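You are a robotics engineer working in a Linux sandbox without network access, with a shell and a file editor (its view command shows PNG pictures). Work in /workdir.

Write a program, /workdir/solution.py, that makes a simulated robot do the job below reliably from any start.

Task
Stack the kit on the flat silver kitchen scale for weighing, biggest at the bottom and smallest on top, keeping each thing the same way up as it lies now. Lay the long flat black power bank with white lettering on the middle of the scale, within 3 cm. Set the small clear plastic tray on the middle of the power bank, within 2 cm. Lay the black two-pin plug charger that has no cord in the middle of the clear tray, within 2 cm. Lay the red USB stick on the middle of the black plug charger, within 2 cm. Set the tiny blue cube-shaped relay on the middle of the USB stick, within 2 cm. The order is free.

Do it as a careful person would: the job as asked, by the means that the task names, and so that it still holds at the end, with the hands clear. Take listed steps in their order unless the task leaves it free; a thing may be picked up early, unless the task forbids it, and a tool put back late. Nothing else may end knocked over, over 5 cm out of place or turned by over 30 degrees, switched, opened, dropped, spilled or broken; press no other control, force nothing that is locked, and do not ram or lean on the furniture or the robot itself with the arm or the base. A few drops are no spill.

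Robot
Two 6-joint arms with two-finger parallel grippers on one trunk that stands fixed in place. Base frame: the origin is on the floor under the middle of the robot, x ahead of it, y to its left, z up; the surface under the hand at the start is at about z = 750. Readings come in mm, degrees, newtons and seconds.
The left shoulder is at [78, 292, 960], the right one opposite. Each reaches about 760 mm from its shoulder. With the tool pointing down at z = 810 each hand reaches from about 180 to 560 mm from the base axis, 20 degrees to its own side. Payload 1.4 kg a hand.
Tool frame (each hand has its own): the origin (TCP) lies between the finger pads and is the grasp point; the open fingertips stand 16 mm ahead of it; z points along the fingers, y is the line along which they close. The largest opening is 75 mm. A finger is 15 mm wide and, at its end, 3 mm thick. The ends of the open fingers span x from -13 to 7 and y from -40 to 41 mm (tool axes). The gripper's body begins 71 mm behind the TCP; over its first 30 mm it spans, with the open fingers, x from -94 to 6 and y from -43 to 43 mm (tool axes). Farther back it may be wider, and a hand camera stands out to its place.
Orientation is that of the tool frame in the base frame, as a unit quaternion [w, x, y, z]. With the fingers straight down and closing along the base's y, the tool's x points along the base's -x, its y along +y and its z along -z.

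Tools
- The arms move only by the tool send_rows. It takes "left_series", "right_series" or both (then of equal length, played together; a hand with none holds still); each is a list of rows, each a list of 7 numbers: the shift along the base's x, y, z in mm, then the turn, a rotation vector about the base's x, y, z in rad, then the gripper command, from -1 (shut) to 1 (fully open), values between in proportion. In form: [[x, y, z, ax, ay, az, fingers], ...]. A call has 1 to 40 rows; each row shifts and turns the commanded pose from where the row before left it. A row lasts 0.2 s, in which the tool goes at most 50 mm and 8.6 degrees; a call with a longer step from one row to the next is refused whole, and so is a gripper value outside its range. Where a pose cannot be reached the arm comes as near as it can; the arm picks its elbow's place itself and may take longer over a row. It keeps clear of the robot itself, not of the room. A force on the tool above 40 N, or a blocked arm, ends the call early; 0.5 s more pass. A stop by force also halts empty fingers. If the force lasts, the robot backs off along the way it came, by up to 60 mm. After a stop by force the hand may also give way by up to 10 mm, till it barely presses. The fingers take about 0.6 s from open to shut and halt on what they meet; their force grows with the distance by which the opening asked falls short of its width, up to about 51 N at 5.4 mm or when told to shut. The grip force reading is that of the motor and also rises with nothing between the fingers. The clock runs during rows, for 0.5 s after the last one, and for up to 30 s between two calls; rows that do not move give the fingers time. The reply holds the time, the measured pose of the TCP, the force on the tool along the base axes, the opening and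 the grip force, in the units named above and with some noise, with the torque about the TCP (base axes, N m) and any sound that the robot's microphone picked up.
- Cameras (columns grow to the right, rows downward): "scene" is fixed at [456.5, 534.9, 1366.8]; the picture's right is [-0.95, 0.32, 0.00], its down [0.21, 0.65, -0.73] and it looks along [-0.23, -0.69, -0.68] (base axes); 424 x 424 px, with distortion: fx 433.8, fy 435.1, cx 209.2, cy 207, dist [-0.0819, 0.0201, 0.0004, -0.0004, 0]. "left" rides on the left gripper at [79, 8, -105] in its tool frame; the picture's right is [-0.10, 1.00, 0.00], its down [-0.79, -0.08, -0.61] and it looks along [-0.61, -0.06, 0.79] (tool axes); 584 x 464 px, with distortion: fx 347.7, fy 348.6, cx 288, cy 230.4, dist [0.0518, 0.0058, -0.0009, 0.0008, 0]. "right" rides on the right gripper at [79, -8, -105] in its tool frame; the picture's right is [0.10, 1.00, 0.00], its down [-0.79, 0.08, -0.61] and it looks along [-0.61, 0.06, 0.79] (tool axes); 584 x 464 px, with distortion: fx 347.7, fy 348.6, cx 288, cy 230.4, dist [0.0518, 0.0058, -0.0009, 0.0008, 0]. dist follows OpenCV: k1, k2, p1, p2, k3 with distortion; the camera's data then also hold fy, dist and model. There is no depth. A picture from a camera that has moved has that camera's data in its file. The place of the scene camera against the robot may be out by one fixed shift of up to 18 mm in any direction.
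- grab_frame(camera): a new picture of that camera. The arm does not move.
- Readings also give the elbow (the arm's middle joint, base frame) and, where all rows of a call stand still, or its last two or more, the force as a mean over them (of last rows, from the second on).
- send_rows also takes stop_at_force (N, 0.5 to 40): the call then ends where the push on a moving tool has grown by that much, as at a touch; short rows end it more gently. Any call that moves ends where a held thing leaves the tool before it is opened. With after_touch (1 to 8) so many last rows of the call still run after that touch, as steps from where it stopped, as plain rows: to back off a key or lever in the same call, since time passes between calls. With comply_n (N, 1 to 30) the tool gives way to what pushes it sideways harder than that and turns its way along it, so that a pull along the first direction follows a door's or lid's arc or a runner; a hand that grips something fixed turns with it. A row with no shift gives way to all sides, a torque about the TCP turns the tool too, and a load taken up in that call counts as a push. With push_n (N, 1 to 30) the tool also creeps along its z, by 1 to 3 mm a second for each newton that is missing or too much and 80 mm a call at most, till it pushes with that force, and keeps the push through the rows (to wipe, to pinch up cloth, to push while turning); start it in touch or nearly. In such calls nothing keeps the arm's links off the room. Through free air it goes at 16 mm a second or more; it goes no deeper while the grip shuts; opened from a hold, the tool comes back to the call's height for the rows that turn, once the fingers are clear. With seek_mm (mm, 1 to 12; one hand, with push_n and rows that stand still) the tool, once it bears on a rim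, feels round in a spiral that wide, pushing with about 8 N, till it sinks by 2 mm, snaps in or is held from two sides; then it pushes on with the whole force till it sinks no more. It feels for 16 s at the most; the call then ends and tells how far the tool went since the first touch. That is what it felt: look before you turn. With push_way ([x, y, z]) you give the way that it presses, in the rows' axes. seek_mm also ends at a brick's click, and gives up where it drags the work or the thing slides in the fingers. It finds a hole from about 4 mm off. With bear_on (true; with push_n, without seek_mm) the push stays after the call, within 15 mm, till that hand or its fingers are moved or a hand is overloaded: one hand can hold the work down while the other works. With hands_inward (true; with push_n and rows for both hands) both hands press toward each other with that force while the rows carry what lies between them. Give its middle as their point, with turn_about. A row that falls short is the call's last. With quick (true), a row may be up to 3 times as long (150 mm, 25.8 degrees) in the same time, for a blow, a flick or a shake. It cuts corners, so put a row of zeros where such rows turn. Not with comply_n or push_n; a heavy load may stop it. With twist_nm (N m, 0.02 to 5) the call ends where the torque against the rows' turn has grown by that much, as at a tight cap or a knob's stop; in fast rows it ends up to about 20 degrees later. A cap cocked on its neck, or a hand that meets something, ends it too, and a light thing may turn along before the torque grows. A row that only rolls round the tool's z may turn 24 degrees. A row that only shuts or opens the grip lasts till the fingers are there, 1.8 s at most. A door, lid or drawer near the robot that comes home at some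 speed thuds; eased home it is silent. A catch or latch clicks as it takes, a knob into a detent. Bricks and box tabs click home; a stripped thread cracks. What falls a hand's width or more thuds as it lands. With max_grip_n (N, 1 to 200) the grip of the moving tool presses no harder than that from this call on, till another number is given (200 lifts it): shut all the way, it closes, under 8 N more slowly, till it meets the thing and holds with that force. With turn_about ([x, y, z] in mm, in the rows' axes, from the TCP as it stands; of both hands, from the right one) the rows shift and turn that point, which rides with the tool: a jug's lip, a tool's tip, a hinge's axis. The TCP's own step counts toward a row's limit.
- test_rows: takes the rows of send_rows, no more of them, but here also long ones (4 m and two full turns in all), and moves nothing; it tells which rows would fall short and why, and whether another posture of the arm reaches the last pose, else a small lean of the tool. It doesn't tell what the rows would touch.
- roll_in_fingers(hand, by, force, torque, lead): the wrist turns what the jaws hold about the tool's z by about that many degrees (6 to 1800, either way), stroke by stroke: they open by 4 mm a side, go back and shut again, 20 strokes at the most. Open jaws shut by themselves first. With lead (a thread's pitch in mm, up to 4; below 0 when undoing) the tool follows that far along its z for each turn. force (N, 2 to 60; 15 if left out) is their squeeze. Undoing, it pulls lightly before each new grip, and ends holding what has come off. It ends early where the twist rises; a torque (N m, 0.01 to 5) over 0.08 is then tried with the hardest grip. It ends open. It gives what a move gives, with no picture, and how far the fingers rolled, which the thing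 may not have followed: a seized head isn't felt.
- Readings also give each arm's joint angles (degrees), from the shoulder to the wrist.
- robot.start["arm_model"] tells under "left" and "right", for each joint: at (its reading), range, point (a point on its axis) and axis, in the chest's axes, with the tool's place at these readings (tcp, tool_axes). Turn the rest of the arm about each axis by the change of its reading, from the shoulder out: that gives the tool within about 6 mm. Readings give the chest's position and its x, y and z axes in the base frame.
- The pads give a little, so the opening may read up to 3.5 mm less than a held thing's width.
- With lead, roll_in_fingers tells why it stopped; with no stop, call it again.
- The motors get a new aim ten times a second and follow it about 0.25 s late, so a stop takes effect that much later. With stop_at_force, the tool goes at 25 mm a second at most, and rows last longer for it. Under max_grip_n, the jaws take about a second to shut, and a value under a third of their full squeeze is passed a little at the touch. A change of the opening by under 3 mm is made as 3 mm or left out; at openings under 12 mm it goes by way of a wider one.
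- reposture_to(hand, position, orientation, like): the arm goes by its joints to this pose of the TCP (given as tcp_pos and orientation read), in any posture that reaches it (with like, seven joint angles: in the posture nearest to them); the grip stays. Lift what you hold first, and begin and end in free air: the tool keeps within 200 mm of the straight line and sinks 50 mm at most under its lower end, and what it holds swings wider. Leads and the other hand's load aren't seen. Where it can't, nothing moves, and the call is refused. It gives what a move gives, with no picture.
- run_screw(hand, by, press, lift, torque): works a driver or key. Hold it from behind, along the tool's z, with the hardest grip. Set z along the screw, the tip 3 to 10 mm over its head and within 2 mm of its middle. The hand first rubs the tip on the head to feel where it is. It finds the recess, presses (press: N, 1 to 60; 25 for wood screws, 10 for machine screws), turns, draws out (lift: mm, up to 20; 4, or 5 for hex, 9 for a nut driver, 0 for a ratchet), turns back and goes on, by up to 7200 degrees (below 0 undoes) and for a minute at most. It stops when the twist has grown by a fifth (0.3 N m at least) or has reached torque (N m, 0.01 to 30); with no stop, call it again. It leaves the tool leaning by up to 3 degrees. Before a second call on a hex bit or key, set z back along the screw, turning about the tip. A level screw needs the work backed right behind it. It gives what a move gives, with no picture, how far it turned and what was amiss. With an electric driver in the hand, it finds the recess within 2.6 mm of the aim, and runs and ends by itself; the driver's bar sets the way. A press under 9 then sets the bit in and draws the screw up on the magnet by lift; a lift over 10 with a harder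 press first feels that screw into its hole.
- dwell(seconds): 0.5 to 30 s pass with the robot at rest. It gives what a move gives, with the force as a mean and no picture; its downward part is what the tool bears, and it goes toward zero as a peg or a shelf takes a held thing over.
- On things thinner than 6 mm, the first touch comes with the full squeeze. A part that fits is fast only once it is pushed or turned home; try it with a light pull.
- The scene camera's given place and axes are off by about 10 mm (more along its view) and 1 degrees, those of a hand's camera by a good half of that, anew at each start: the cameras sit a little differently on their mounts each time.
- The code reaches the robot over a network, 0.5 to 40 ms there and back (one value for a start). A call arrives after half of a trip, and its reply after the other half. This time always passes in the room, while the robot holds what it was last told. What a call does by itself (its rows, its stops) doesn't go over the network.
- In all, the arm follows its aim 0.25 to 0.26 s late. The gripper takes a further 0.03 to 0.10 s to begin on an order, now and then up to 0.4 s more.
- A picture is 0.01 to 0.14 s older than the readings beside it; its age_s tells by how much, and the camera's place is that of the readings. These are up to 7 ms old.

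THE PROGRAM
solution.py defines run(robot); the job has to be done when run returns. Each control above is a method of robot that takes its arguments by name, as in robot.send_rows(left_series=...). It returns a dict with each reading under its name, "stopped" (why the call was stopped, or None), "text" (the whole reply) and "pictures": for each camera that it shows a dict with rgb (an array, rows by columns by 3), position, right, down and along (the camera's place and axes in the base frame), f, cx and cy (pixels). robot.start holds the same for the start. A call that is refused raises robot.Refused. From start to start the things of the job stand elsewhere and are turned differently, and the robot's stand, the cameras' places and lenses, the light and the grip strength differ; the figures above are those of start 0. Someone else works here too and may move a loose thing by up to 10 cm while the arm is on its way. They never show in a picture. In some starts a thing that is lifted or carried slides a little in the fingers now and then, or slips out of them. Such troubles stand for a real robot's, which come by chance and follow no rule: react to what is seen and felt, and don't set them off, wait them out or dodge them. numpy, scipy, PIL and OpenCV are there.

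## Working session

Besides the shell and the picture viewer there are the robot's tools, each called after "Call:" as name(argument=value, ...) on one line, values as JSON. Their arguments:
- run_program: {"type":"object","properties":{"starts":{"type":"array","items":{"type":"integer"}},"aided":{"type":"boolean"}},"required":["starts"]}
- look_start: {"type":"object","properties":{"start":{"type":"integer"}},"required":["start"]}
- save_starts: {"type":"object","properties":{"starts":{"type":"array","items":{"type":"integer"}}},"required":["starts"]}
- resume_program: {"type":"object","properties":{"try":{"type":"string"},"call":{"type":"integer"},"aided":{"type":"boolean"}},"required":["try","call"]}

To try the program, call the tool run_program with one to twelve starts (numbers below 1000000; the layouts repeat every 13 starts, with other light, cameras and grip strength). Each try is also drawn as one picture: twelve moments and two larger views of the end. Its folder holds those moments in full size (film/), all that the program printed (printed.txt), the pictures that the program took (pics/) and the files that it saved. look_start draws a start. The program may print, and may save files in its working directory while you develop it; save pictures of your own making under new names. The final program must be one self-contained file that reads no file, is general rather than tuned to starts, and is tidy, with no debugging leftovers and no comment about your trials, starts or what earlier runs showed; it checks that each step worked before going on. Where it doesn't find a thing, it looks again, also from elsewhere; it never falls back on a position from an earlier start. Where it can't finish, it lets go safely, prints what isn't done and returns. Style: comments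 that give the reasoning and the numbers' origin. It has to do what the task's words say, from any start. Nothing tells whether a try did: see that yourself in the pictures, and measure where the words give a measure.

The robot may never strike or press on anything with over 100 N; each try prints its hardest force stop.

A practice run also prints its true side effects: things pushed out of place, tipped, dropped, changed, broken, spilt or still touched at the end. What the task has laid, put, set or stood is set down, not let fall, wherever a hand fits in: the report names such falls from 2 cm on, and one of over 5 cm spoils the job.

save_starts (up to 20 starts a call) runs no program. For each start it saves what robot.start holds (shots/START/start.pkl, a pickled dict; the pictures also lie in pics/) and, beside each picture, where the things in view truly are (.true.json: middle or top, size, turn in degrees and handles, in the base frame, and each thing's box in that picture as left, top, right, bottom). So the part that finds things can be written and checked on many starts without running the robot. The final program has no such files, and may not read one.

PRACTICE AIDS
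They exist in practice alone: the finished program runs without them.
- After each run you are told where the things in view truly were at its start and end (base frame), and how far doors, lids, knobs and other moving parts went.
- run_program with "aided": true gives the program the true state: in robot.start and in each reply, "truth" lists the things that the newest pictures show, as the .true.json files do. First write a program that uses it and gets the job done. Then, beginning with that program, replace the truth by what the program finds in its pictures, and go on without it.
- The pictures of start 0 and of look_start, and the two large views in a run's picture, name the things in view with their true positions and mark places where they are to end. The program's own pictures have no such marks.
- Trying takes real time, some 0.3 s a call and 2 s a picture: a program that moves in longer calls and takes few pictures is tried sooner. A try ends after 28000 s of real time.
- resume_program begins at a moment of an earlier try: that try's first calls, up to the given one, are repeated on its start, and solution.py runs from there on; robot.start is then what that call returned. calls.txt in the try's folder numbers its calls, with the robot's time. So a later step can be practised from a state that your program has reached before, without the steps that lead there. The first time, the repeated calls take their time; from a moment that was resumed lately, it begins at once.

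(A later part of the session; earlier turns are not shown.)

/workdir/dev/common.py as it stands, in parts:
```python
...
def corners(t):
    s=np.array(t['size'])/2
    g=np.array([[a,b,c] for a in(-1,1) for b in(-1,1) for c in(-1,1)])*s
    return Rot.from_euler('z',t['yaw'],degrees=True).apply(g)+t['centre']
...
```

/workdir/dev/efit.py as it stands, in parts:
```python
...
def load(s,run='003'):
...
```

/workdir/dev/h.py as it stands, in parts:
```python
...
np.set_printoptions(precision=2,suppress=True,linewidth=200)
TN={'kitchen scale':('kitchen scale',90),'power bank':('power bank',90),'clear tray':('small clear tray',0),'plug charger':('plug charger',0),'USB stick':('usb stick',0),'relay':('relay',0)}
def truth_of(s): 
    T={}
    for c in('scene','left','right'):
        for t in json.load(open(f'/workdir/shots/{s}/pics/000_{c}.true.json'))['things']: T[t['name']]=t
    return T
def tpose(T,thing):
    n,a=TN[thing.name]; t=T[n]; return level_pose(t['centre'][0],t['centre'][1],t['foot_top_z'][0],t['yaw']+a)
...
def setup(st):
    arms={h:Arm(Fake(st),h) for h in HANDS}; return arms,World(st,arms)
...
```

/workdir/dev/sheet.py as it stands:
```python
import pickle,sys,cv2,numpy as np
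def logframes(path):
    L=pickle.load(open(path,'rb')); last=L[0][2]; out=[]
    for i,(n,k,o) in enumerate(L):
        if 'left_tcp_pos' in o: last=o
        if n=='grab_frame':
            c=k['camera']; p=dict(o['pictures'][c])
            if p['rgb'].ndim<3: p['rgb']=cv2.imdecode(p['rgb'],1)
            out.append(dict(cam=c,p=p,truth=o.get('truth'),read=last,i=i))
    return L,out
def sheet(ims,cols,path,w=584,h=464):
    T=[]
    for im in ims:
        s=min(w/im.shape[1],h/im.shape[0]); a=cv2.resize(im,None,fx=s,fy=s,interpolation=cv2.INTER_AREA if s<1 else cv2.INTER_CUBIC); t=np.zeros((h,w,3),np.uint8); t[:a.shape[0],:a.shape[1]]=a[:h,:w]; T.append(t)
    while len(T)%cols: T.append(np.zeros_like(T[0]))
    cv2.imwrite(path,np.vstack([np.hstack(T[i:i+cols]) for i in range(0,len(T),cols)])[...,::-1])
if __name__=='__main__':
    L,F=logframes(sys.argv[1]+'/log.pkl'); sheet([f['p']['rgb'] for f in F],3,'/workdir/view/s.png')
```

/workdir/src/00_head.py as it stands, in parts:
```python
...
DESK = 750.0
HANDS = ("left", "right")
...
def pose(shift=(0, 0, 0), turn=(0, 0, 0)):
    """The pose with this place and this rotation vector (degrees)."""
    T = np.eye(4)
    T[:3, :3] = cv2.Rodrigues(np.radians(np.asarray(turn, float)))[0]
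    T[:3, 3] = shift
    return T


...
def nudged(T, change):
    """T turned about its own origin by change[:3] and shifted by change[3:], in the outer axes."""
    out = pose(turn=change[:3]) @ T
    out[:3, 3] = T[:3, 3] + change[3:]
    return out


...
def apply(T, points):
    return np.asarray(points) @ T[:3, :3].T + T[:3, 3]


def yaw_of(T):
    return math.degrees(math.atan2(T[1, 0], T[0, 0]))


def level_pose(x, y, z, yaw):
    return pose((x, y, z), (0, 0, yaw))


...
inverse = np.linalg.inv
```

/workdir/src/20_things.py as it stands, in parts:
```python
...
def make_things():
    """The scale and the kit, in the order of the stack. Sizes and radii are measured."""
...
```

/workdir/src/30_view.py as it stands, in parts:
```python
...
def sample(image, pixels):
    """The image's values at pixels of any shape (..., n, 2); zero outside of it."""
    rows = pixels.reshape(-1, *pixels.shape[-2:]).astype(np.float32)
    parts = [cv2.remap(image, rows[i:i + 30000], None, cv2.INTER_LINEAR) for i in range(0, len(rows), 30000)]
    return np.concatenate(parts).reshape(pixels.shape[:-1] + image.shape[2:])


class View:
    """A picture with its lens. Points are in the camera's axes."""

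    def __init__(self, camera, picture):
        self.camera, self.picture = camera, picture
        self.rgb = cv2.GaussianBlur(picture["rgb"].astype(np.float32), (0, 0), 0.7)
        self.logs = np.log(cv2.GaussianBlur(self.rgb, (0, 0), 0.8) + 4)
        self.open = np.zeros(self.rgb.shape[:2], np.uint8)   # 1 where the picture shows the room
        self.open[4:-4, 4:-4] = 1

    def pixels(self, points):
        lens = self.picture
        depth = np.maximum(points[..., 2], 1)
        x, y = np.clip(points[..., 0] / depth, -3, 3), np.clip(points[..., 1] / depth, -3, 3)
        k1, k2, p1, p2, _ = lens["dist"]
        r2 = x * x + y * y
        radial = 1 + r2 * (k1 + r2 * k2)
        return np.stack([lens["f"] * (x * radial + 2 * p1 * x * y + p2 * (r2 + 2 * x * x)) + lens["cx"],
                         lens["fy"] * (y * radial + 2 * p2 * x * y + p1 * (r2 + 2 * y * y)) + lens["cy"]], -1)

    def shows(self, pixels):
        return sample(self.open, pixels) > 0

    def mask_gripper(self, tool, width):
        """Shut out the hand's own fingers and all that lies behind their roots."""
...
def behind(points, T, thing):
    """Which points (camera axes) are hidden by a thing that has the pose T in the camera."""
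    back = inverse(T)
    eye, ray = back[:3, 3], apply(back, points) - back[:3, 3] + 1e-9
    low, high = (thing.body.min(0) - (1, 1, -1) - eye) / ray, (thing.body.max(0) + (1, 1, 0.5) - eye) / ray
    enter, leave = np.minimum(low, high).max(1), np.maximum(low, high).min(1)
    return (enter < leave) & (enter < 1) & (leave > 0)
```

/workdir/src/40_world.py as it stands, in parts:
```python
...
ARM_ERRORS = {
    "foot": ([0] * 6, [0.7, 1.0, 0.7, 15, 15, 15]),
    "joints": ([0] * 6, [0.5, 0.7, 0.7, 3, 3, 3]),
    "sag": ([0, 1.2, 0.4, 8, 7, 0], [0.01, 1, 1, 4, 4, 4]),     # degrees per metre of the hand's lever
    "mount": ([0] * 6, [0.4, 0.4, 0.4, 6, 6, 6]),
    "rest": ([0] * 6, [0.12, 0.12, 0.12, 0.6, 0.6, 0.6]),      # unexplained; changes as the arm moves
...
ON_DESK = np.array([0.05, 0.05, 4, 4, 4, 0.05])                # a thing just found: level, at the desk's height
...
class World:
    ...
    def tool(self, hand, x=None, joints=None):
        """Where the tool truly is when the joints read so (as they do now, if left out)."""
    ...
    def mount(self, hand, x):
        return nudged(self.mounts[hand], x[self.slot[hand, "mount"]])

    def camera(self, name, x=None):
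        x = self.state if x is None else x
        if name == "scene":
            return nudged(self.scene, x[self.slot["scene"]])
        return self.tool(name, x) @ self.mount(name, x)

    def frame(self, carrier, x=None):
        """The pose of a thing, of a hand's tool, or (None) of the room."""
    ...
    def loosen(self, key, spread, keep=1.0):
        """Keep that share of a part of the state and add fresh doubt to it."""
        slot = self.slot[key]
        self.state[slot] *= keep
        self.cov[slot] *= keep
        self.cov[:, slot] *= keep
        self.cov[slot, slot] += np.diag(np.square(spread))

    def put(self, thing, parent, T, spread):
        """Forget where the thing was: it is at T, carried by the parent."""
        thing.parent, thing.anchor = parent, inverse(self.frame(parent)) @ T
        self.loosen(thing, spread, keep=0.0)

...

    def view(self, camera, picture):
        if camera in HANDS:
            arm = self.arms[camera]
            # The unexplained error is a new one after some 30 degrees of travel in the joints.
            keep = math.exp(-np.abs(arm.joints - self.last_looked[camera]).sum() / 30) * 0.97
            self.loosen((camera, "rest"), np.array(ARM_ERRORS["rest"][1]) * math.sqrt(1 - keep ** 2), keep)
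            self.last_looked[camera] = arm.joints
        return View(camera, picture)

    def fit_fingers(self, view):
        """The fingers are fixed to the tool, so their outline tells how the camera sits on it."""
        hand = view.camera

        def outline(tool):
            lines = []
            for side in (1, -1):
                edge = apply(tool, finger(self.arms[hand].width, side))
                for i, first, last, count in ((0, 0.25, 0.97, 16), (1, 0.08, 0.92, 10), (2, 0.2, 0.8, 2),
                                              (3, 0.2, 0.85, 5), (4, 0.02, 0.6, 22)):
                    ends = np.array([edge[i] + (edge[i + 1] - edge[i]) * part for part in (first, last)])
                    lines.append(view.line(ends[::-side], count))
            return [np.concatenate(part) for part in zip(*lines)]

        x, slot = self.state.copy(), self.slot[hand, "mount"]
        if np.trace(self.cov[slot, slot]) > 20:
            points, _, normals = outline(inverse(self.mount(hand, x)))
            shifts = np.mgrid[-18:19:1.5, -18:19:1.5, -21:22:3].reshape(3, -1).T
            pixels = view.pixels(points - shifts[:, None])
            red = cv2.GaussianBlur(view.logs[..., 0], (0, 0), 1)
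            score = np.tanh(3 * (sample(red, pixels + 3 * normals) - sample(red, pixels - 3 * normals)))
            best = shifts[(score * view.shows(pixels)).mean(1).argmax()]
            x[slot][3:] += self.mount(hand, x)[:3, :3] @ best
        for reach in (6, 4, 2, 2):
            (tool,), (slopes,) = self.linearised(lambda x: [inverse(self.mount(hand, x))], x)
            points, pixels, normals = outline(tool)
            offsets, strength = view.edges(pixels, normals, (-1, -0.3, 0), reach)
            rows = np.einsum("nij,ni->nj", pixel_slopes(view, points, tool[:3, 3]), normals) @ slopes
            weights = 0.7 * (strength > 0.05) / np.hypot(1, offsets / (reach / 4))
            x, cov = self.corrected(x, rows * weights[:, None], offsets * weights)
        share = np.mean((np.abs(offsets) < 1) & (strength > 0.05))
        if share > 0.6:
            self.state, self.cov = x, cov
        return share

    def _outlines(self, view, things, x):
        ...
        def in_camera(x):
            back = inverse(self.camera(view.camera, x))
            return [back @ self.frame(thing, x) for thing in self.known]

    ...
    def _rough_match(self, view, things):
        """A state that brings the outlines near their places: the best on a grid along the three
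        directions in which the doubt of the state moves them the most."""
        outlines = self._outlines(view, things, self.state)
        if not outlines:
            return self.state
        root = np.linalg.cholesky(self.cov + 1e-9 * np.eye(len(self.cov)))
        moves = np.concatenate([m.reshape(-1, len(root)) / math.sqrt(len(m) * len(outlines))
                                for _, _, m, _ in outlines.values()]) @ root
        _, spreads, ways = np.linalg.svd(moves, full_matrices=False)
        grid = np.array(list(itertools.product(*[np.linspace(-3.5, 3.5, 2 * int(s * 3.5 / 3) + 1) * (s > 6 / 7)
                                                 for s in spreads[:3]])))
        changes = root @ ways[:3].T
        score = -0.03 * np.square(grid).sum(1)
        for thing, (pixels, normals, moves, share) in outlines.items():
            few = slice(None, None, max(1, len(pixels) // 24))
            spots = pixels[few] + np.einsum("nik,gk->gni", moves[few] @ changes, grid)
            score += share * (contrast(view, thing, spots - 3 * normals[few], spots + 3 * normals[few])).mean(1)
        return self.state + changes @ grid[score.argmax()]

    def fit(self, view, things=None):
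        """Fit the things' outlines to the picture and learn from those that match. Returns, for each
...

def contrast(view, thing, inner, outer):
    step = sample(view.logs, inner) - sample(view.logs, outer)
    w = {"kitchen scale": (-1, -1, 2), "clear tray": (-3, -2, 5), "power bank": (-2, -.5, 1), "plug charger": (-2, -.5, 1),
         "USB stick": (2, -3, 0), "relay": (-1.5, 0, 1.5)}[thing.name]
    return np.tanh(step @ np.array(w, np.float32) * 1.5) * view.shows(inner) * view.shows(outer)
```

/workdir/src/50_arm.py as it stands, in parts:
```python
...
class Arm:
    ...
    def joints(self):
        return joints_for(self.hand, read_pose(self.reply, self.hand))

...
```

```bash
cd /workdir && cat > /tmp/det.py <<'EOF'
exec(open('/workdir/dev/h.py').read())
LOOK={'kitchen scale':((0,-.18,.2),(2,.12,.12)),'power bank':((-.65,-.13,.15),(.45,.12,.1)),'clear tray':((-.18,-.07,.12),(.18,.06,.06)),
'plug charger':((-.65,-.1,.12),(.45,.12,.1)),'USB stick':((-.2,.6,.11),(.45,.28,.12)),'relay':((-.25,-.48,.66),(.55,.25,.28))}
EDGE={'kitchen scale':0,'power bank':5,'clear tray':0,'plug charger':3.4,'USB stick':3.6,'relay':0}
MM=np.array([[0,1,0],[1,-1,0],[0,-1,1.]],np.float32)
def prep(v,C):
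    v.tones=v.logs@MM.T
    g=np.mgrid[390:570:6,-450:350:6,750:751].reshape(3,-1).T; px=v.pixels(apply(inverse(C),g))[None]; ok=v.shows(px)[0]
    wood=np.median(sample(v.tones,px)[0][ok],0)
    z=(v.tones-wood-(-.15,.03,0))/(.9,.2,.13); v.wood=np.exp(-.5*np.square(np.square(z).sum(-1))/2).astype(np.float32)
def score(v,C,th,H,delta,n):
    lo,hi=th.body.min(0),th.body.max(0); half=(hi-lo)[:2]/2; t=np.linspace(-1,1,n+2)[1:-1]*(1 if n>3 else 1.2)
    m=np.repeat([(1,0),(0,1),(-1,0),(0,-1)],n,0); p=(m+np.tile(t,4)[:,None]*m[:,::-1])*half
    to=lambda a:(a[:,0]+1j*a[:,1]).astype(np.complex64)
    turn=np.exp(1j*np.radians(H[:,2:])).astype(np.complex64); c=to(H)[:,None]; m=to(m)*turn; p=to(p)*turn+c
    z=DESK+np.where(((C[0,3]+1j*C[1,3]-p)*m.conj()).real>0,lo[2]+.4*EDGE[th.name],hi[2]-.4*EDGE[th.name]).astype(np.float32)
    B=inverse(C).astype(np.float32)
    pix=lambda q,z:v.pixels(apply(B,np.stack([q.real,q.imag,z+0*q.real],-1)))
    a,b=pix(p-delta*m,z),pix(p+delta*m,z); core=pix(c+(p-c)*.45,np.float32(DESK+(hi[2]*.6)))
    mean,sd=LOOK[th.name]; out=sample(v.tones,b)
    f=lambda d,k:np.exp(-.5*np.square((d-np.float32(mean))/np.float32(sd)/k).sum(-1))
    s=f(sample(v.tones,a)-out,1)*(.4+.6*f(sample(v.tones,core)-out,1.5))*(.3+.7*sample(v.wood,b))
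    ok=v.shows(a)&v.shows(b); s=np.where(ok,s,.15).reshape(len(H),4,n).mean(2)
    return (s.mean(1)*.65+s.min(1)*.35)*(ok.mean(1)>.6)
def search(v,C,th,lo=(250,-600),hi=(750,560)):
    L,Wd=np.ptp(th.body,axis=0)[:2]; step=np.clip(Wd/5,4,12); ys=180/math.ceil(180/np.degrees(2.6*step/L))
    H=np.mgrid[lo[0]:hi[0]:step,lo[1]:hi[1]:step,0:180:ys].reshape(3,-1).T; steps=np.array([step,step,ys])
    dmin=max(2.5,2.8*np.linalg.norm(C[:3,3]-(450,0,750))/v.picture['f']*.8); dmin=min(dmin,Wd/3.2)
    for r in range(4):
        d=max(dmin,steps[0]*.8); s=np.concatenate([score(v,C,th,H[i:i+20000],d,2 if r==0 else 5) for i in range(0,len(H),20000)])
        o=np.argsort(-s); H,s=H[o],s[o]
        _,first=np.unique(np.round(H[:20000]/(steps*2)),axis=0,return_index=True); first=np.sort(first)[:200]; H,s=H[first],s[first]
        if r==3: return H,s
        steps=steps/2; H=(H[:,None]+np.mgrid[-1:2,-1:2,-1:2].reshape(3,-1).T*steps).reshape(-1,3)
if __name__=='__main__':
    data=pickle.load(open('/workdir/dev/det.pkl','rb')); things=make_things(); R={}; t0=time.time()
    for d in [d for d in data if 'scene' in d['cam']][int(sys.argv[1])::2]:
        v=View('scene',d['p']); prep(v,d['G']); 
        for th,P in zip(things,d['poses']):
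            if d['cam']=='scene0' and d['vis'].get(th.name,0)<.6: continue
            H,s=search(v,d['G'],th); c=apply(P,(th.body.min(0)+th.body.max(0))/2)
            u=v.pixels(apply(inverse(d['C']),c)); U=v.pixels(apply(inverse(d['G']),np.c_[H[:,:2],np.full(len(H),c[2])])); e=np.linalg.norm(U-u,axis=1)*2
            tr=s[e<10].max() if (e<10).any() else 0; k=np.argmax(s*(e>20)); fa=s[k]*(e[k]>20)
            R.setdefault(th.name,[]).append((tr,fa))
            if tr<fa+.1: print(d['s'],d['cam'],th.name,round(tr,2),round(fa,2),H[k],U[k].round(),u.round())
    for k,a in R.items(): print(k,len(a),np.percentile(a,[0,10,50,90,100],axis=0).T.ravel())
    print(time.time()-t0)
EOF
export OMP_NUM_THREADS=1; python /tmp/det.py 0 > /tmp/o1 & python /tmp/det.py 1; wait; cat /tmp/o1
```

```text
17 scene power bank 0.24 0.15 [631.    9.   79.5] [ 92. 303.] [145. 219.]
17 scene plug charger 0 0.24 [ 500.46 -307.06   64.69] [ 67. 201.] [255. 243.]
20 scene plug charger 0.39 0.3 [365.05  85.88  -2.81] [217. 219.] [248. 255.]
22 scene plug charger 0.25 0.29 [366.82 -61.03   0.  ] [194. 246.] [261. 262.]
22 scene USB stick 0.31 0.24 [557.   176.5   85.18] [267. 365.] [316. 277.]
1 scene0 kitchen scale 0.31 0.26 [ 404.5 -136.5   90. ] [105. 251.] [105. 237.]
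1 scene0 plug charger 0.26 0.3 [332.31  18.62   0.  ] [190. 253.] [262. 274.]
3 scene0 plug charger 0.39 0.33 [432.31 -15.01   0.  ] [223. 244.] [278. 213.]
11 scene0 plug charger 0.37 0.29 [430.54 -25.63 174.38] [175. 274.] [228. 290.]
11 scene0 USB stick 0.3 0.25 [573.5  221.    81.96] [245. 386.] [328. 292.]
17 scene0 power bank 0.24 0.17 [ 436.  -313.5    9. ] [ 88. 190.] [145. 219.]
17 scene0 plug charger 0 0.24 [ 500.45 -306.18   64.69] [ 67. 201.] [255. 243.]
19 scene0 plug charger 0 0.32 [470.37  55.79   5.62] [200. 250.] [233. 233.]
23 scene0 USB stick 0.3 0.26 [602.5  243.    93.21] [392. 265.] [281. 181.]
25 scene0 plug charger 0 0.29 [ 444.7  -235.38    0.  ] [180. 241.] [273. 222.]
25 scene0 USB stick 0.34 0.29 [611.5   38.5   70.71] [247. 380.] [297. 247.]
29 scene0 plug charger 0.32 0.27 [418.15  -1.74   0.  ] [206. 254.] [277. 270.]
33 scene0 plug charger 0.39 0.31 [323.46  40.74  -2.81] [228. 208.] [263. 245.]
33 scene0 USB stick 0.37 0.29 [557.   265.5   86.79] [219. 341.] [304. 257.]
37 scene0 plug charger 0.38 0.32 [341.16 390.32 126.56] [372. 328.] [223. 285.]
37 scene0 USB stick 0.25 0.25 [570.   211.    81.96] [234. 381.] [326. 291.]
39 scene0 plug charger 0.29 0.28 [398.68 -75.2  177.19] [181. 240.] [247. 263.]
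39 scene0 USB stick 0.29 0.23 [626.   113.5  125.36] [183. 379.] [303. 284.]
kitchen scale 26 [0.31 0.41 0.61 0.76 0.91 0.   0.   0.   0.29 0.3 ]
power bank 26 [0.24 0.32 0.47 0.6  0.7  0.   0.   0.   0.22 0.26]
clear tray 23 [0.39 0.44 0.58 0.74 0.76 0.   0.   0.   0.   0.23]
plug charger 26 [0.   0.   0.38 0.52 0.6  0.   0.   0.25 0.32 0.33]
USB stick 26 [0.25 0.3  0.41 0.55 0.6  0.   0.   0.   0.29 0.31]
relay 26 [0.25 0.43 0.71 0.82 0.83 0.   0.   0.   0.   0.  ]
87.55230283737183
19 scene plug charger 0 0.29 [468.6   54.02  11.25] [199. 249.] [233. 233.]
23 scene plug charger 0.4 0.32 [319.03  15.08  -2.81] [237. 213.] [312. 175.]
25 scene plug charger 0 0.29 [ 358.86 -234.49    2.81] [205. 218.] [273. 222.]
25 scene USB stick 0.34 0.29 [601.    94.5  104.46] [281. 395.] [297. 247.]
29 scene plug charger 0.32 0.26 [419.04  -1.74 177.19] [206. 254.] [277. 270.]
0 scene0 plug charger 0.37 0.31 [465.05 -46.87 177.19] [108. 244.] [181. 284.]
2 scene0 plug charger 0.4 0.32 [489.84  40.74  90.  ] [284. 236.] [260. 199.]
4 scene0 plug charger 0 0.29 [ 317.26 -139.8     0.  ] [154. 244.] [251. 222.]
6 scene0 plug charger 0.33 0.39 [563.29  75.26  92.81] [310. 224.] [250. 191.]
10 scene0 plug charger 0.31 0.28 [342.93   5.34  87.19] [248. 222.] [319. 193.]
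12 scene0 plug charger 0.33 0.41 [ 462.4  -219.45   92.81] [271. 221.] [227. 172.]
14 scene0 plug charger 0.35 0.31 [352.66  69.95   2.81] [209. 271.] [279. 292.]
16 scene0 plug charger 0.35 0.31 [433.2   -2.62  90.  ] [183. 243.] [239. 280.]
20 scene0 plug charger 0.37 0.3 [365.94  88.53   0.  ] [217. 220.] [248. 255.]
22 scene0 plug charger 0.25 0.29 [366.82 -61.03   0.  ] [194. 246.] [261. 262.]
22 scene0 USB stick 0.32 0.25 [558.   177.5  101.25] [267. 366.] [316. 277.]
24 scene0 USB stick 0.36 0.29 [623.   185.5   72.32] [241. 409.] [344. 291.]
28 scene0 plug charger 0.4 0.35 [ 743.83 -347.77   98.44] [ 40. 158.] [225. 242.]
30 scene0 plug charger 0 0.29 [ 359.74 -126.52   -2.81] [158. 236.] [254. 239.]
32 scene0 plug charger 0 0.32 [477.44  66.4    2.81] [198. 258.] [233. 242.]
34 scene0 kitchen scale 0.29 0.2 [ 371.5  -252.     91.96] [133. 168.] [121. 178.]
34 scene0 power bank 0.19 0.18 [349.   -1.5  97.5] [135. 256.] [114. 240.]
34 scene0 plug charger 0.38 0.29 [337.62 -41.56 101.25] [143. 238.] [143. 292.]
36 scene0 power bank 0.29 0.26 [ 644.5 -306.    30. ] [198. 401.] [258. 228.]
36 scene0 plug charger 0.32 0.28 [ 486.29 -162.81    2.81] [222. 291.] [314. 190.]
38 scene0 plug charger 0 0.26 [ 396.91 -238.92    0.  ] [169. 221.] [233. 231.]
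kitchen scale 26 [0.29 0.39 0.62 0.75 0.91 0.   0.   0.   0.28 0.3 ]
power bank 26 [0.19 0.33 0.44 0.57 0.59 0.   0.   0.   0.22 0.27]
clear tray 25 [0.41 0.46 0.58 0.67 0.68 0.   0.   0.   0.   0.23]
plug charger 26 [0.   0.   0.35 0.45 0.57 0.   0.   0.29 0.33 0.41]
USB stick 24 [0.32 0.34 0.41 0.56 0.61 0.   0.   0.   0.17 0.29]
relay 26 [0.2  0.27 0.7  0.79 0.86 0.   0.   0.   0.   0.  ]
86.34951996803284
```

```bash
cd /workdir && cat > /tmp/a.py <<'EOF'
exec(open('/workdir/dev/h.py').read())
data=pickle.load(open('/workdir/dev/det.pkl','rb')); ims=[]
for s,ks in((15,(1,4)),(17,(1,2)),(25,(1,4)),(20,(0,1)),(29,(1,))):
    D=[d for d in data if d['s']==s and d['cam']!='scene0']
    t=D[0]['T']['wide clear box']; print(s,t['centre'],t['yaw'])
    for k in ks:
        d=D[k]; v=View(d['cam'],d['p']); im=(255*(d['p']['rgb']/255.)**.7).astype(np.uint8)
        P=inverse(d['C'])@level_pose(*t['centre'][:2],750,t['yaw']+90)
        for z,g,col in((0,0,(0,255,0)),(143,0,(0,255,255)),(200,0,(255,255,0)),(212,0,(255,0,255))):
            c=np.array([(75,-131),(75,131),(-75,131),(-75,-131),(75,-131)])[:,::-1]
            for a,b in zip(c,c[1:]):
                for u in v.pixels(apply(P,np.c_[np.linspace(a,b,9),np.full(9,z)])): cv2.circle(im,(int(u[0]+.5),int(u[1]+.5)),1,col,-1)
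        ims.append(im)
sheet(ims,3,'/workdir/view/s.png',640,508)
EOF
export OMP_NUM_THREADS=1; python /tmp/a.py
```

```text
15 [475.0, 581.0, 850.0] -89.0
17 [425.0, 531.0, 850.0] -89.0
25 [425.0, 381.0, 850.0] -89.0
20 [425.0, 581.0, 850.0] -89.0
29 [474.0, 531.0, 850.0] -89.0
```

View /workdir/view/s.png

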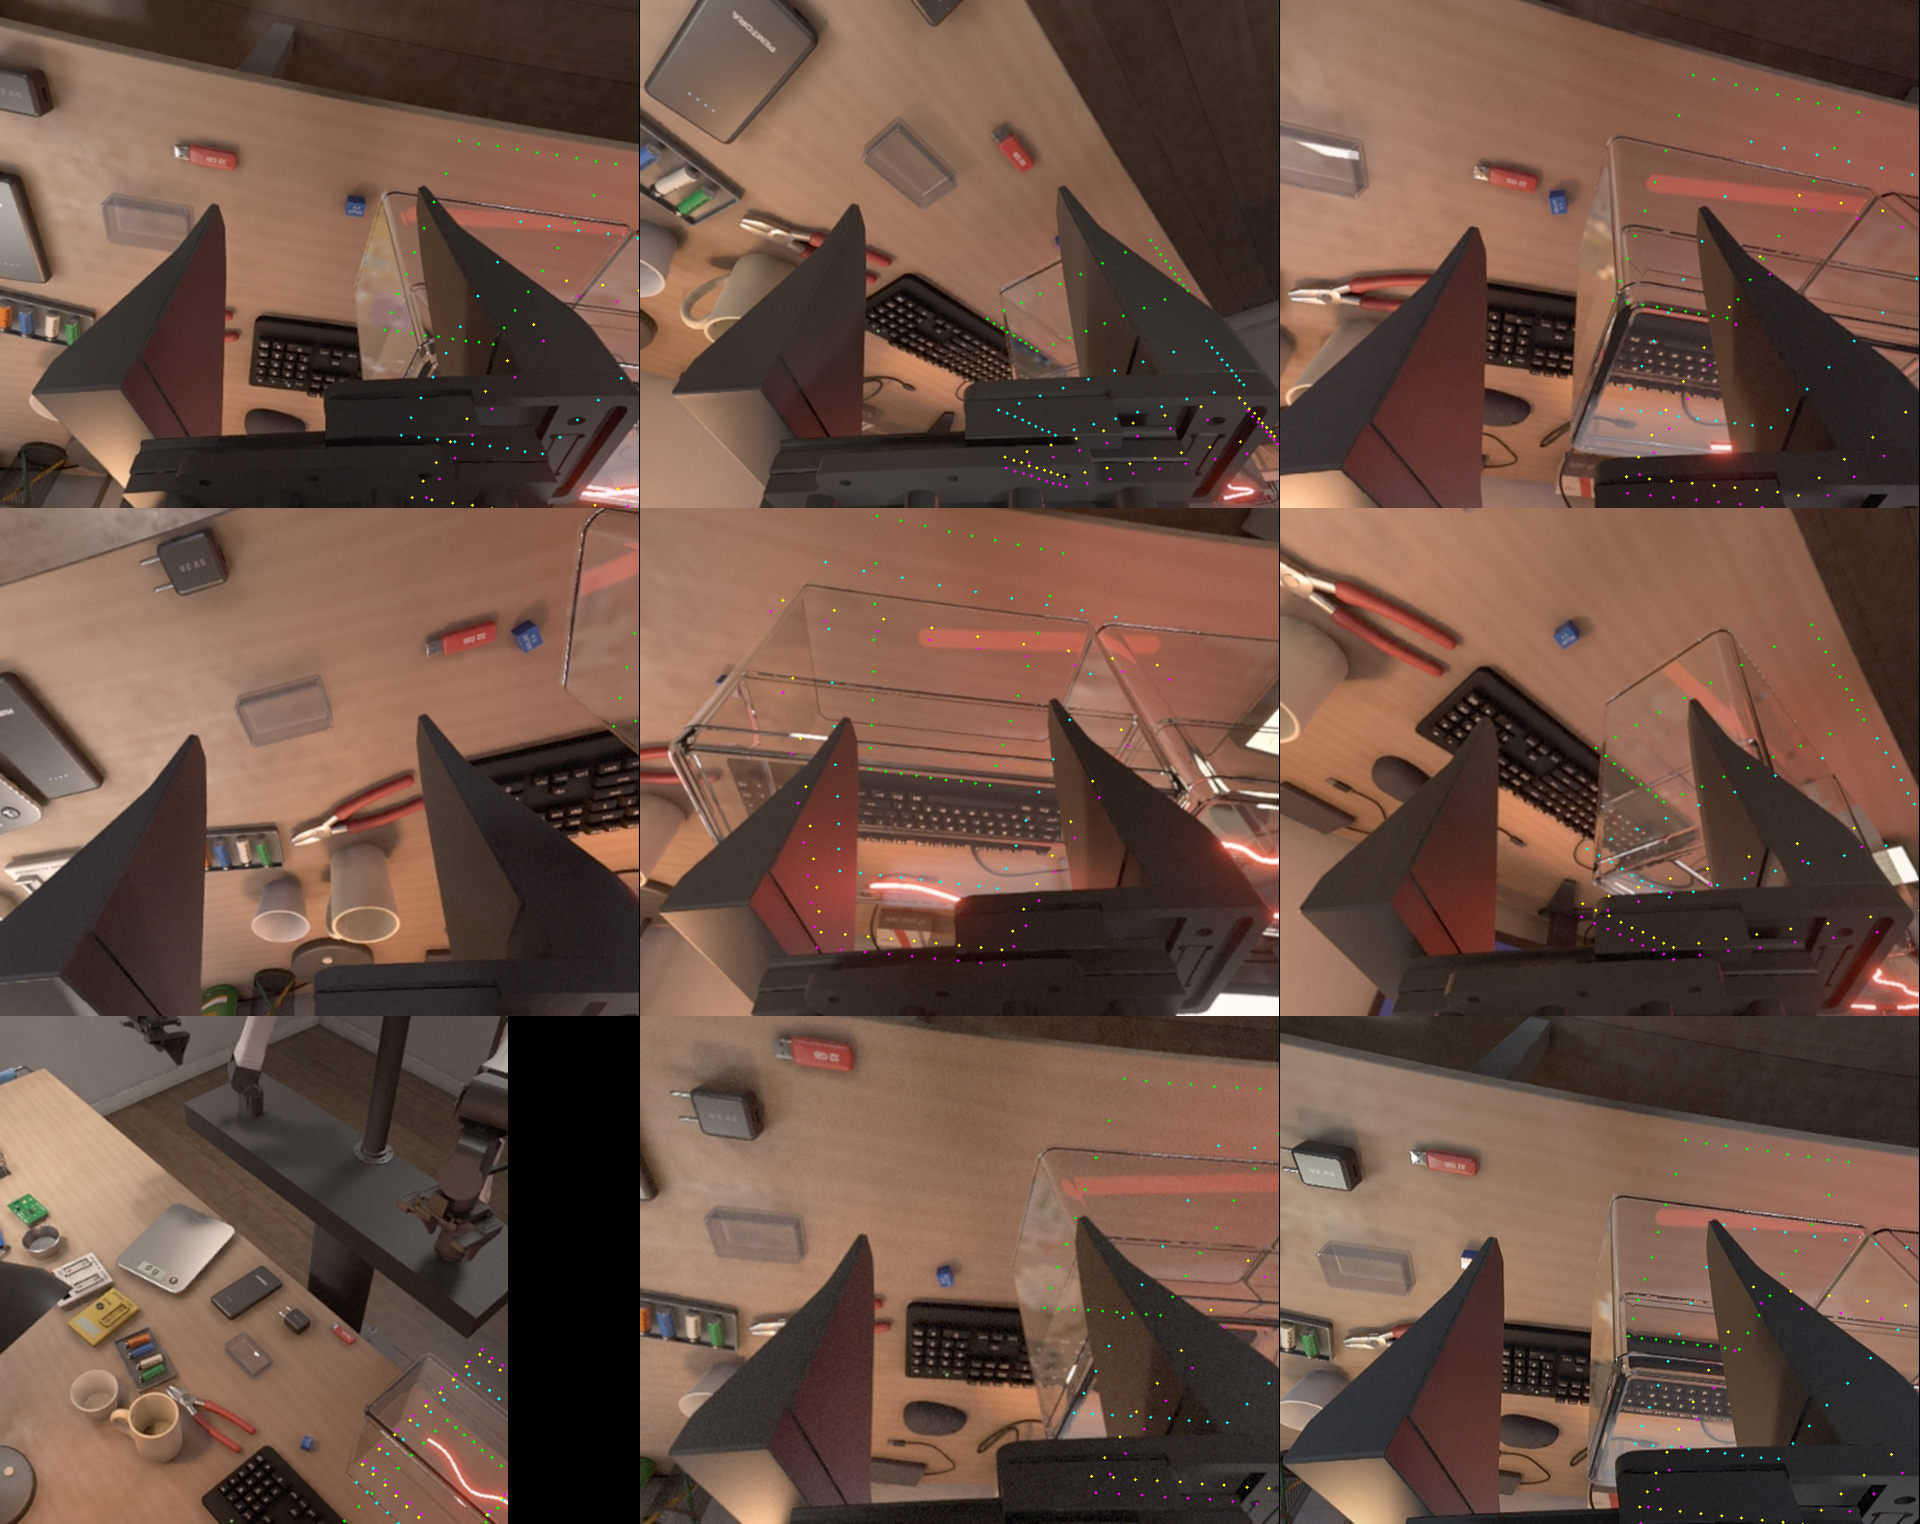

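```bash
cd /workdir && cat > src/20_things.py <<'EOF'
# ---------------------------------------------------------------- the things

def rounded_box(back, front, half, low, high, corner, edge):
    """Points on a box whose upright corners and level edges are rounded with these two radii."""
    points = []
    for middle, up in ((low + edge, -1), (high - edge, 1)):
        for rise in np.radians([0, 30, 60, 90]):
            radius = corner - edge + edge * math.cos(rise)
            for x, y, first in ((front - corner, half - corner, 0), (back + corner, half - corner, 90),
                                (back + corner, corner - half, 180), (front - corner, corner - half, 270)):
                points += [(x + radius * math.cos(a), y + radius * math.sin(a), middle + up * edge * math.sin(rise))
                           for a in np.radians(np.linspace(first, first + 90, 6))]
    return np.array(points)


@dataclass(eq=False)
class Thing:
    """A thing's frame has its origin under its middle, x along its length and z up."""
    name: str
    size: tuple            # length (with pins or plug), width, height
    shape: tuple           # the rounded box that makes its outline, without pins or plug
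    shade: tuple           # weights of red, green and blue whose sum drops from inside the outline to outside
    tone: tuple            # its log brightness, redness and blueness against the wood beside it
    tone_spread: tuple
    prongs: tuple = ()     # points on its pins or plug
    parent: object = None  # what carries it: another thing, a hand's name, or None for the desk
    anchor: object = None  # its pose on the parent, before the filter's correction; None until it is found

    def __post_init__(self):
        self.body = rounded_box(*self.shape)
        self.low, self.high = self.body.min(0), self.body.max(0)
        self.middle = (self.low + self.high) / 2


def make_things():
    """The scale and the kit in the order of the stack. Sizes and colours are measured in pictures."""
    return [
        Thing("kitchen scale", (220, 170, 18), (-109.3, 109.3, 84.1, 11.5, 18, 19, 1),
              None, (0, -0.18, 0.2), (2, 0.12, 0.12)),
        Thing("power bank", (140, 68, 16), (-69.8, 69.8, 33.8, 0, 15.9, 8, 5),
              (-1, 0, 0.35), (-0.65, -0.12, 0.14), (0.5, 0.13, 0.11)),
        Thing("clear tray", (85, 50, 24), (-41.5, 41.5, 23.6, 0, 24.4, 4, 0.4),
              (-0.6, 0, 1), (-0.18, -0.07, 0.12), (0.18, 0.06, 0.06)),
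        Thing("plug charger", (62, 36, 24), (-30.9, 11.7, 17.7, 0, 23.5, 6, 3.4),
              (-1, 0, 0.35), (-0.7, -0.1, 0.12), (0.5, 0.13, 0.11),
              [(x, y, 12) for x in (17, 21, 25, 29) for y in (-9.7, 9.7)]),
        Thing("USB stick", (58, 18, 9), (-28.8, 15.6, 9.1, 0, 9.1, 3.9, 3.6),
              (0.4, -1, 0), (-0.25, 0.6, 0.11), (0.5, 0.28, 0.12),
              [(x, y, 6.8) for x in (19, 23, 27) for y in (-4, 0, 4)]),
        Thing("relay", (19, 15.5, 15), (-9.4, 9.4, 7.7, 0, 15, 0.3, 0.3),
              (-1, 0, 0.8), (-0.3, -0.48, 0.66), (0.55, 0.25, 0.28)),
    ]


# The tall clear box that stands on the left of the desk, with its lid: depth, width, height.
TALL_BOX = (150, 262, 212)

# A finger's outline as the hand's camera sees it, in tool axes with y counted from the pad (measured):
# root, knee, outer and inner corner of the tip, the tip's far corner, and the far edge's upper end.
FINGER = np.array([(10.3, 22.5, -53.6), (9.55, 6.66, -13.7), (8.35, 2.58, 15.1), (7.13, 0.2, 15.9),
                   (-4.34, -0.06, 14.6), (-48.3, 1.2, -38.2)])
TIP = 16.0


def finger(width, side):
    return (FINGER + (0, width / 2, 0)) * (1, side, 1)


EOF
python - <<'EOF'
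s=open('/workdir/src/30_view.py').read()
a=s.index('    def __init__(self, camera, picture):'); b=s.index('    def pixels(')
s=s[:a]+'''    def __init__(self, camera, picture, joints):
        self.camera, self.picture, self.joints = camera, picture, joints
        self.rgb = cv2.GaussianBlur(picture["rgb"].astype(np.float32), (0, 0), 0.7)
        # Differences of logarithms change little with the light and with the camera's colour cast.
        red, green, blue = cv2.split(np.log(cv2.GaussianBlur(self.rgb, (0, 0), 0.8) + 4))
        self.tones = cv2.merge([green, red - green, blue - green])
        self.wood = np.zeros_like(green)                     # how much each pixel looks like the desk
        self.open = np.zeros(green.shape, np.uint8)          # 1 where the picture shows the room
        self.open[4:-4, 4:-4] = 1

    def learn_wood(self, desk):
        """Most of the given points on the desk are bare wood. Shadows darken it but keep its hue."""
        pixels = self.pixels(desk)
        seen = sample(self.tones, pixels)[self.shows(pixels)]
        if len(seen):
            off = (self.tones - np.median(seen, axis=0) - (-0.15, 0.03, 0)) / (0.9, 0.2, 0.13)
            self.wood = np.exp(-0.25 * np.square(np.square(off).sum(-1))).astype(np.float32)

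    def likeness(self, thing, inner, outer, slack=1.0):
        """How well (0 to 1) the colour at the inner pixels, against that at the outer, fits the thing."""
        off = (sample(self.tones, inner) - sample(self.tones, outer) - thing.tone) / thing.tone_spread
        return np.exp(-0.5 * np.square(off / slack).sum(-1))

'''+s[b:]
s=s.replace("(thing.body.min(0) - (1, 1, -1) - eye) / ray, (thing.body.max(0) + (1, 1, 0.5) - eye) / ray","(thing.low - (1, 1, -1) - eye) / ray, (thing.high + (1, 1, 0.5) - eye) / ray")
s=s.replace("    rows = pixels.reshape(-1, *pixels.shape[-2:]).astype(np.float32)","    rows = pixels.reshape(-1, *pixels.shape[-2:]).astype(np.float32)")
open('/workdir/src/30_view.py','w').write(s)
s=open('/workdir/src/40_world.py').read()
s=s[:s.index('def contrast(')]
s=s.replace('''    def camera(self, name, x=None):
        x = self.state if x is None else x
        if name == "scene":
            return nudged(self.scene, x[self.slot["scene"]])
        return self.tool(name, x) @ self.mount(name, x)
''','''    def camera(self, view, x=None):
        x = self.state if x is None else x
        if view.camera == "scene":
            return nudged(self.scene, x[self.slot["scene"]])
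        return self.tool(view.camera, x, view.joints) @ self.mount(view.camera, x)
''')
s=s.replace("self.camera(view.camera, x)","self.camera(view, x)")
a=s.index('    def view(self'); b=s.index('    def fit_fingers')
s=s[:a]+'''    def view(self, camera, picture):
        """Make a picture that was just taken ready for use."""
        view = View(camera, picture, self.arms[camera].joints if camera in HANDS else None)
        if camera in HANDS:
            # The unexplained error is a new one after some 30 degrees of travel in the joints.
            keep = math.exp(-np.abs(view.joints - self.last_looked[camera]).sum() / 30) * 0.97
            self.loosen((camera, "rest"), np.array(ARM_ERRORS["rest"][1]) * math.sqrt(1 - keep ** 2), keep)
            self.last_looked[camera] = view.joints
            if not self.knows_mount(camera):
                self.fit_fingers(view)
            view.mask_gripper(inverse(self.mount(camera, self.state)), self.arms[camera].width)
        strip = np.mgrid[390:570:6, -560:400:6, DESK:DESK + 1].reshape(3, -1).T
        view.learn_wood(apply(inverse(self.camera(view)), strip))
        return view

    def knows_mount(self, hand):
        return np.diag(self.cov)[self.slot[hand, "mount"]].sum() < 20

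'''+s[b:]
s=s.replace("        if np.trace(self.cov[slot, slot]) > 20:","        if not self.knows_mount(hand):")
s=s.replace("cv2.GaussianBlur(view.logs[..., 0], (0, 0), 1)","cv2.GaussianBlur(view.tones[..., 0] + view.tones[..., 1], (0, 0), 1)")
s=s.replace("if share > 0.6:","if share > 0.7:")
s=s.replace("            score += share * (contrast(view, thing, spots - 3 * normals[few], spots + 3 * normals[few])).mean(1)",
"            inner, outer = spots - 3 * normals[few], spots + 4 * normals[few]\n            score += share * (view.likeness(thing, inner, outer) * view.shows(inner) * view.shows(outer)).mean(1)")
s=s.replace("score = -0.03 * np.square(grid).sum(1)","score = -0.015 * np.square(grid).sum(1)")
open('/workdir/src/40_world.py','w').write(s)
EOF
cat > src/45_find.py <<'EOF'
# ---------------------------------------------------------------- searching the pictures
# A guess is a row (x, y, yaw). Points on the desk are complex numbers x + iy here, so that a
# product turns them.

WORK_AREA = ((250, -620), (750, 560))


def spots_of(guesses, points):
    """Points given in a thing's plane, for each guess."""
    turn = np.exp(1j * np.radians(guesses[:, 2:]))
    return (guesses[:, :1] + 1j * guesses[:, 1:2] + turn * np.asarray(points)).astype(np.complex64)


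def pixels_of(view, camera, spots, height):
    points = np.stack([spots.real, spots.imag, DESK + height + 0 * spots.real], -1).astype(np.float32)
    return view.pixels(apply(inverse(camera).astype(np.float32), points))


def best_guesses(score, guesses, steps, keep=150):
    """Beam search: three times halve the steps round the best guesses. score(guesses, step) rates them."""
    around = np.mgrid[-1:2, -1:2, -1:2].reshape(3, -1).T
    for level in range(4):
        if level:
            steps = steps / 2
            guesses = (guesses[:, None] + around * steps).reshape(-1, 3)
        scores = np.concatenate([score(guesses[i:i + 20000], steps[0]) for i in range(0, len(guesses), 20000)])
        order = np.argsort(-scores)[:20000]
        order = order[np.sort(np.unique(np.round(guesses[order] / steps / 2), axis=0, return_index=True)[1])[:keep]]
        guesses = guesses[order]
    return guesses, scores[order]


def body_scores(view, camera, thing, guesses, step=0.0):
    """How much (0 to 1) the picture looks like the thing's body at each guess; nan if it isn't in view."""
    half, count = (thing.high - thing.low)[:2] / 2, 2 if step > 3.9 else 5
    sides = np.repeat([1, 1j, -1, -1j], count)
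    rim = sides * (1 + 1j * np.tile(np.linspace(-1, 1, 2 * count + 1)[1::2] * 0.85, 4))
    rim = rim.real * half[0] + 1j * rim.imag * half[1]
    pixel = np.linalg.norm(camera[:3, 3] - (*guesses[0, :2], DESK)) / view.picture["f"]
    gap = max(0.8 * step, np.clip(2.3 * pixel, 2.5, half[1] * 0.6))
    inner, outer = spots_of(guesses, rim - gap * sides), spots_of(guesses, rim + 1.5 * gap * sides)
    # The outline runs along the foot of the sides that face the camera and along the top of the others.
    facing = ((complex(*camera[:2, 3]) - inner) * np.conj(outer - inner)).real > 0
    height = np.where(facing, thing.low[2] + 0.4 * thing.shape[-1], thing.high[2] - 0.4 * thing.shape[-1])
    inner, outer = pixels_of(view, camera, inner, height), pixels_of(view, camera, outer, height)
    core = pixels_of(view, camera, spots_of(guesses, 0.55 * rim), thing.middle[2])
    seen = view.shows(inner) & view.shows(outer)
    scores = (view.likeness(thing, inner, outer) * (0.4 + 0.6 * view.likeness(thing, core, outer, 1.5))
              * (0.3 + 0.7 * sample(view.wood, outer)))
    # The colour has to end on all four sides; that tells the USB stick from a red handle, for one.
    way = np.divide(thing.tone, np.square(thing.tone_spread))
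    ends = np.clip((sample(view.tones, inner) - sample(view.tones, outer)) @ way / (0.7 * way @ thing.tone), 0, 1)
    weakest = np.where(seen, ends, 0.5).reshape(-1, 4, count).mean(2).min(1)
    return np.where(seen.mean(1) > 0.55, np.where(seen, scores, 0.15).mean(1) * (0.5 + 0.5 * weakest), np.nan)


def covered(world, spots, but, margin):
    """Which spots of the desk lie under a known thing, or within the margin of one."""
    taken = np.zeros(spots.shape, bool)
    for thing in world.known:
        if thing.parent is None and thing is not but:
            T = world.frame(thing)
            own = (spots - complex(*T[:2, 3])) * np.exp(-1j * math.radians(yaw_of(T)))
            taken |= (np.abs(own.real) < thing.size[0] / 2 + margin) & (np.abs(own.imag) < thing.size[1] / 2 + margin)
    return taken


def search(world, thing, views, area=WORK_AREA):
    """The thing's likeliest pose on the desk by all these pictures, and its mean score in them."""
    length, width = (thing.high - thing.low)[:2]
    step = np.clip(width / 5, 4, 12)
    turns = math.ceil(math.pi * length / 2.6 / step)       # so that the ends move little more than a step
    places = np.mgrid[area[0][0]:area[1][0]:step, area[0][1]:area[1][1]:step].reshape(2, -1).T
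    places = places[~covered(world, places @ (1, 1j), thing, width / 4)]
    cameras, found = [world.camera(view) for view in views], []
    for view, camera in zip(views, cameras):
        pixels = pixels_of(view, camera, places @ (1, 1j), thing.middle[2])
        seen = view.shows(pixels)
        if seen.any():
            # Only the places whose colour is most like the thing's are worth trying at every yaw.
            tones = sample(view.tones, pixels)[seen] - np.median(view.tones[view.wood >= view.wood.max() / 2], 0)
            likely = places[seen][np.argsort(np.square((tones - thing.tone) / thing.tone_spread).sum(1))[:3000]]
            guesses = np.c_[np.repeat(likely, turns, 0), np.tile(np.arange(turns) * 180 / turns, len(likely))]
            found.append(best_guesses(lambda g, s: np.nan_to_num(body_scores(view, camera, thing, g, s)),
                                      guesses, np.array([step, step, 180 / turns]))[0])
    if not found:
        return None, 0.0
    guesses = np.concatenate(found)
    scores = np.array([body_scores(view, camera, thing, guesses) for view, camera in zip(views, cameras)])
    best = np.nansum(scores - 0.12, axis=0).argmax()
    return with_prongs(thing, guesses[best], views, cameras), np.nan_to_num(np.nanmean([*scores[:, best]]))


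def with_prongs(thing, guess, views, cameras):
    """The thing's pose for a guess at its body: of the two ways round, that with bare metal at the end."""
    options = [level_pose(*guess[:2], DESK, guess[2] + turn) @ pose((-thing.middle[0], 0, 0)) for turn in (0, 180)]
    merits = [0.0, 0.0]
    for view, camera in zip(views, cameras) if thing.prongs else ():
        beside = np.array(thing.prongs) + (0, 8, 0) * np.sign(np.array(thing.prongs) + 0.1) * (1 + (thing.size[1] < 20) / 2)
        pixels = np.array([[view.pixels(apply(inverse(camera) @ T, p)) for p in (thing.prongs, beside)] for T in options])
        if view.shows(pixels).all():
            tones = sample(view.tones, pixels)
            merits += np.minimum(np.linalg.norm((tones[:, 0] - tones[:, 1]) * (1, 3, 3), axis=2), 1).mean(1)
    global MERITS; MERITS = merits
    return options[int(np.argmax(merits))]


def find_tall_box(world, views):
    """The clear box shows only as thin lines with wood on both sides: its foot and its upright corners."""
    x, y = TALL_BOX[0] / 2, TALL_BOX[1] / 2
    lines = [((-x, 15 - y, 0), (-x, y - 15, 0), 14), ((15 - x, -y, 0), (x - 15, -y, 0), 14),
             ((3 - x, 3 - y, 10), (3 - x, 3 - y, 140), 6), ((x - 3, 3 - y, 10), (x - 3, 3 - y, 140), 6)]
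    points = np.concatenate([np.linspace(a, b, n) for a, b, n in lines])
    ways = np.concatenate([np.tile(np.subtract(b, a) / math.dist(a, b), (n, 1)) for a, b, n in lines])
    maps = []
    for view in views:
        dx, dy = (cv2.Sobel(np.log(view.rgb.sum(2) + 12), -1, *order) / 8 for order in ((1, 0), (0, 1)))
        # Gradients with their angle doubled add up along a line, whichever side is the darker.
        grain = cv2.GaussianBlur(cv2.merge([dx * dx - dy * dy, 2 * dx * dy]), (0, 0), 2)
        plain = cv2.GaussianBlur(view.wood, (0, 0), 4) ** 3 * view.open
        maps.append((view, world.camera(view), grain / (np.linalg.norm(grain, axis=2) + 0.015 ** 2)[..., None] * plain[..., None]))

    def score(guesses, _):
        total = 0
        for view, camera, grain in maps:
            here, ahead = (pixels_of(view, camera, spots_of(guesses, p[:, :2] @ (1, 1j)), p[:, 2])
                           for p in (points, points + ways))
            way = np.exp(2j * np.angle((ahead - here) @ (1, 1j)))
            total = total - ((sample(grain, here) @ (1, 1j)) * np.conj(way)).real.mean(1)
        return total

    guesses = np.mgrid[330:600:5, 280:720:5, -9:10:3].reshape(3, -1).T.astype(float)
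    guesses, scores = best_guesses(score, guesses, np.array([5, 5, 3.0]))
    global BOX; BOX = guesses, scores
    return level_pose(*guesses[0, :2], DESK, guesses[0, 2]), scores[0]


EOF
sed -i 's/W.camera(f\[.cam.\])/W.camera(v)/' dev/h.py
cat > /tmp/a.py <<'EOF'
exec(open('/workdir/dev/h.py').read())
def err(W,T,th,P=None):
    P=W.frame(th) if P is None else P; Q=tpose(T,th); m=360 if th.prongs else 180
    return np.r_[(P-Q)[:2,3],(yaw_of(P)-yaw_of(Q)+m/2)%m-m/2]
for s in map(int,sys.argv[1:]):
    L,F=logframes(f'/workdir/runs/006_start{s}/log.pkl'); arms,W=setup(L[0][2]); T=truth_of(s); t0=time.time(); V=[]
    for f in F:
        for t in f['truth']: T.setdefault(t['name'],t)
    o=[]
    for f in F:
        for a in arms.values(): a.reply=f['read']
        v=W.view(f['cam'],f['p']); V.append(v)
        if f['cam']=='scene':
            for th in W.things:
                P,sc=search(W,th,[v]); o.append('%s %.2f%s'%(th.name[:2],sc,'!' if np.abs(err(W,T,th,P)[:2]).max()>35 else ''))
                if sc>.15: W.put(th,None,P,ON_DESK)
        r=W.fit(v)
    t1=time.time(); print(s,*o,round(t1-t0)); o=[]
    for th in W.things:
        P,sc=search(W,th,V); o.append('%s %.2f %s %s'%(th.name[:2],sc,np.round(err(W,T,th,P)).astype(int),np.round(MERITS,1) if th.prongs else ''))
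    t2=time.time(); B,sc=find_tall_box(W,V[:5]); g,ss=BOX; far=np.abs(g[:,:2]-g[0,:2]).max(1)>15
    print('   ',*o,round(t2-t1)); print('    box',np.round(B[:2,3]-T['wide clear box']['centre'][:2]),round(yaw_of(B),1),round(sc,2),ss[far][:1],round(time.time()-t2))
EOF
export OMP_NUM_THREADS=1; python /tmp/a.py 15 17 19 20 21 22 > /tmp/o1 2>&1 & python /tmp/a.py 23 24 25 26 29 31; wait; cat /tmp/o1
```

```text
Traceback (most recent call last):
  File "/tmp/a.py", line 15, in <module>
    P,sc=search(W,th,[v]); o.append('%s %.2f%s'%(th.name[:2],sc,'!' if np.abs(err(W,T,th,P)[:2]).max()>35 else ''))
         ~~~~~~^^^^^^^^^^
  File "<string>", line 641, in search
  File "<string>", line 257, in shows
  File "<string>", line 216, in sample
cv2.error: OpenCV(4.12.0) /io/opencv/modules/imgproc/src/imgwarp.cpp:1713: error: (-215:Assertion failed) dst.cols < SHRT_MAX && dst.rows < SHRT_MAX && src.cols < SHRT_MAX && src.rows < SHRT_MAX in function 'remap'
Traceback (most recent call last):
  File "/tmp/a.py", line 15, in <module>
    P,sc=search(W,th,[v]); o.append('%s %.2f%s'%(th.name[:2],sc,'!' if np.abs(err(W,T,th,P)[:2]).max()>35 else ''))
         ~~~~~~^^^^^^^^^^
  File "<string>", line 641, in search
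  File "<string>", line 257, in shows
  File "<string>", line 216, in sample
cv2.error: OpenCV(4.12.0) /io/opencv/modules/imgproc/src/imgwarp.cpp:1713: error: (-215:Assertion failed) dst.cols < SHRT_MAX && dst.rows < SHRT_MAX && src.cols < SHRT_MAX && src.rows < SHRT_MAX in function 'remap'
```

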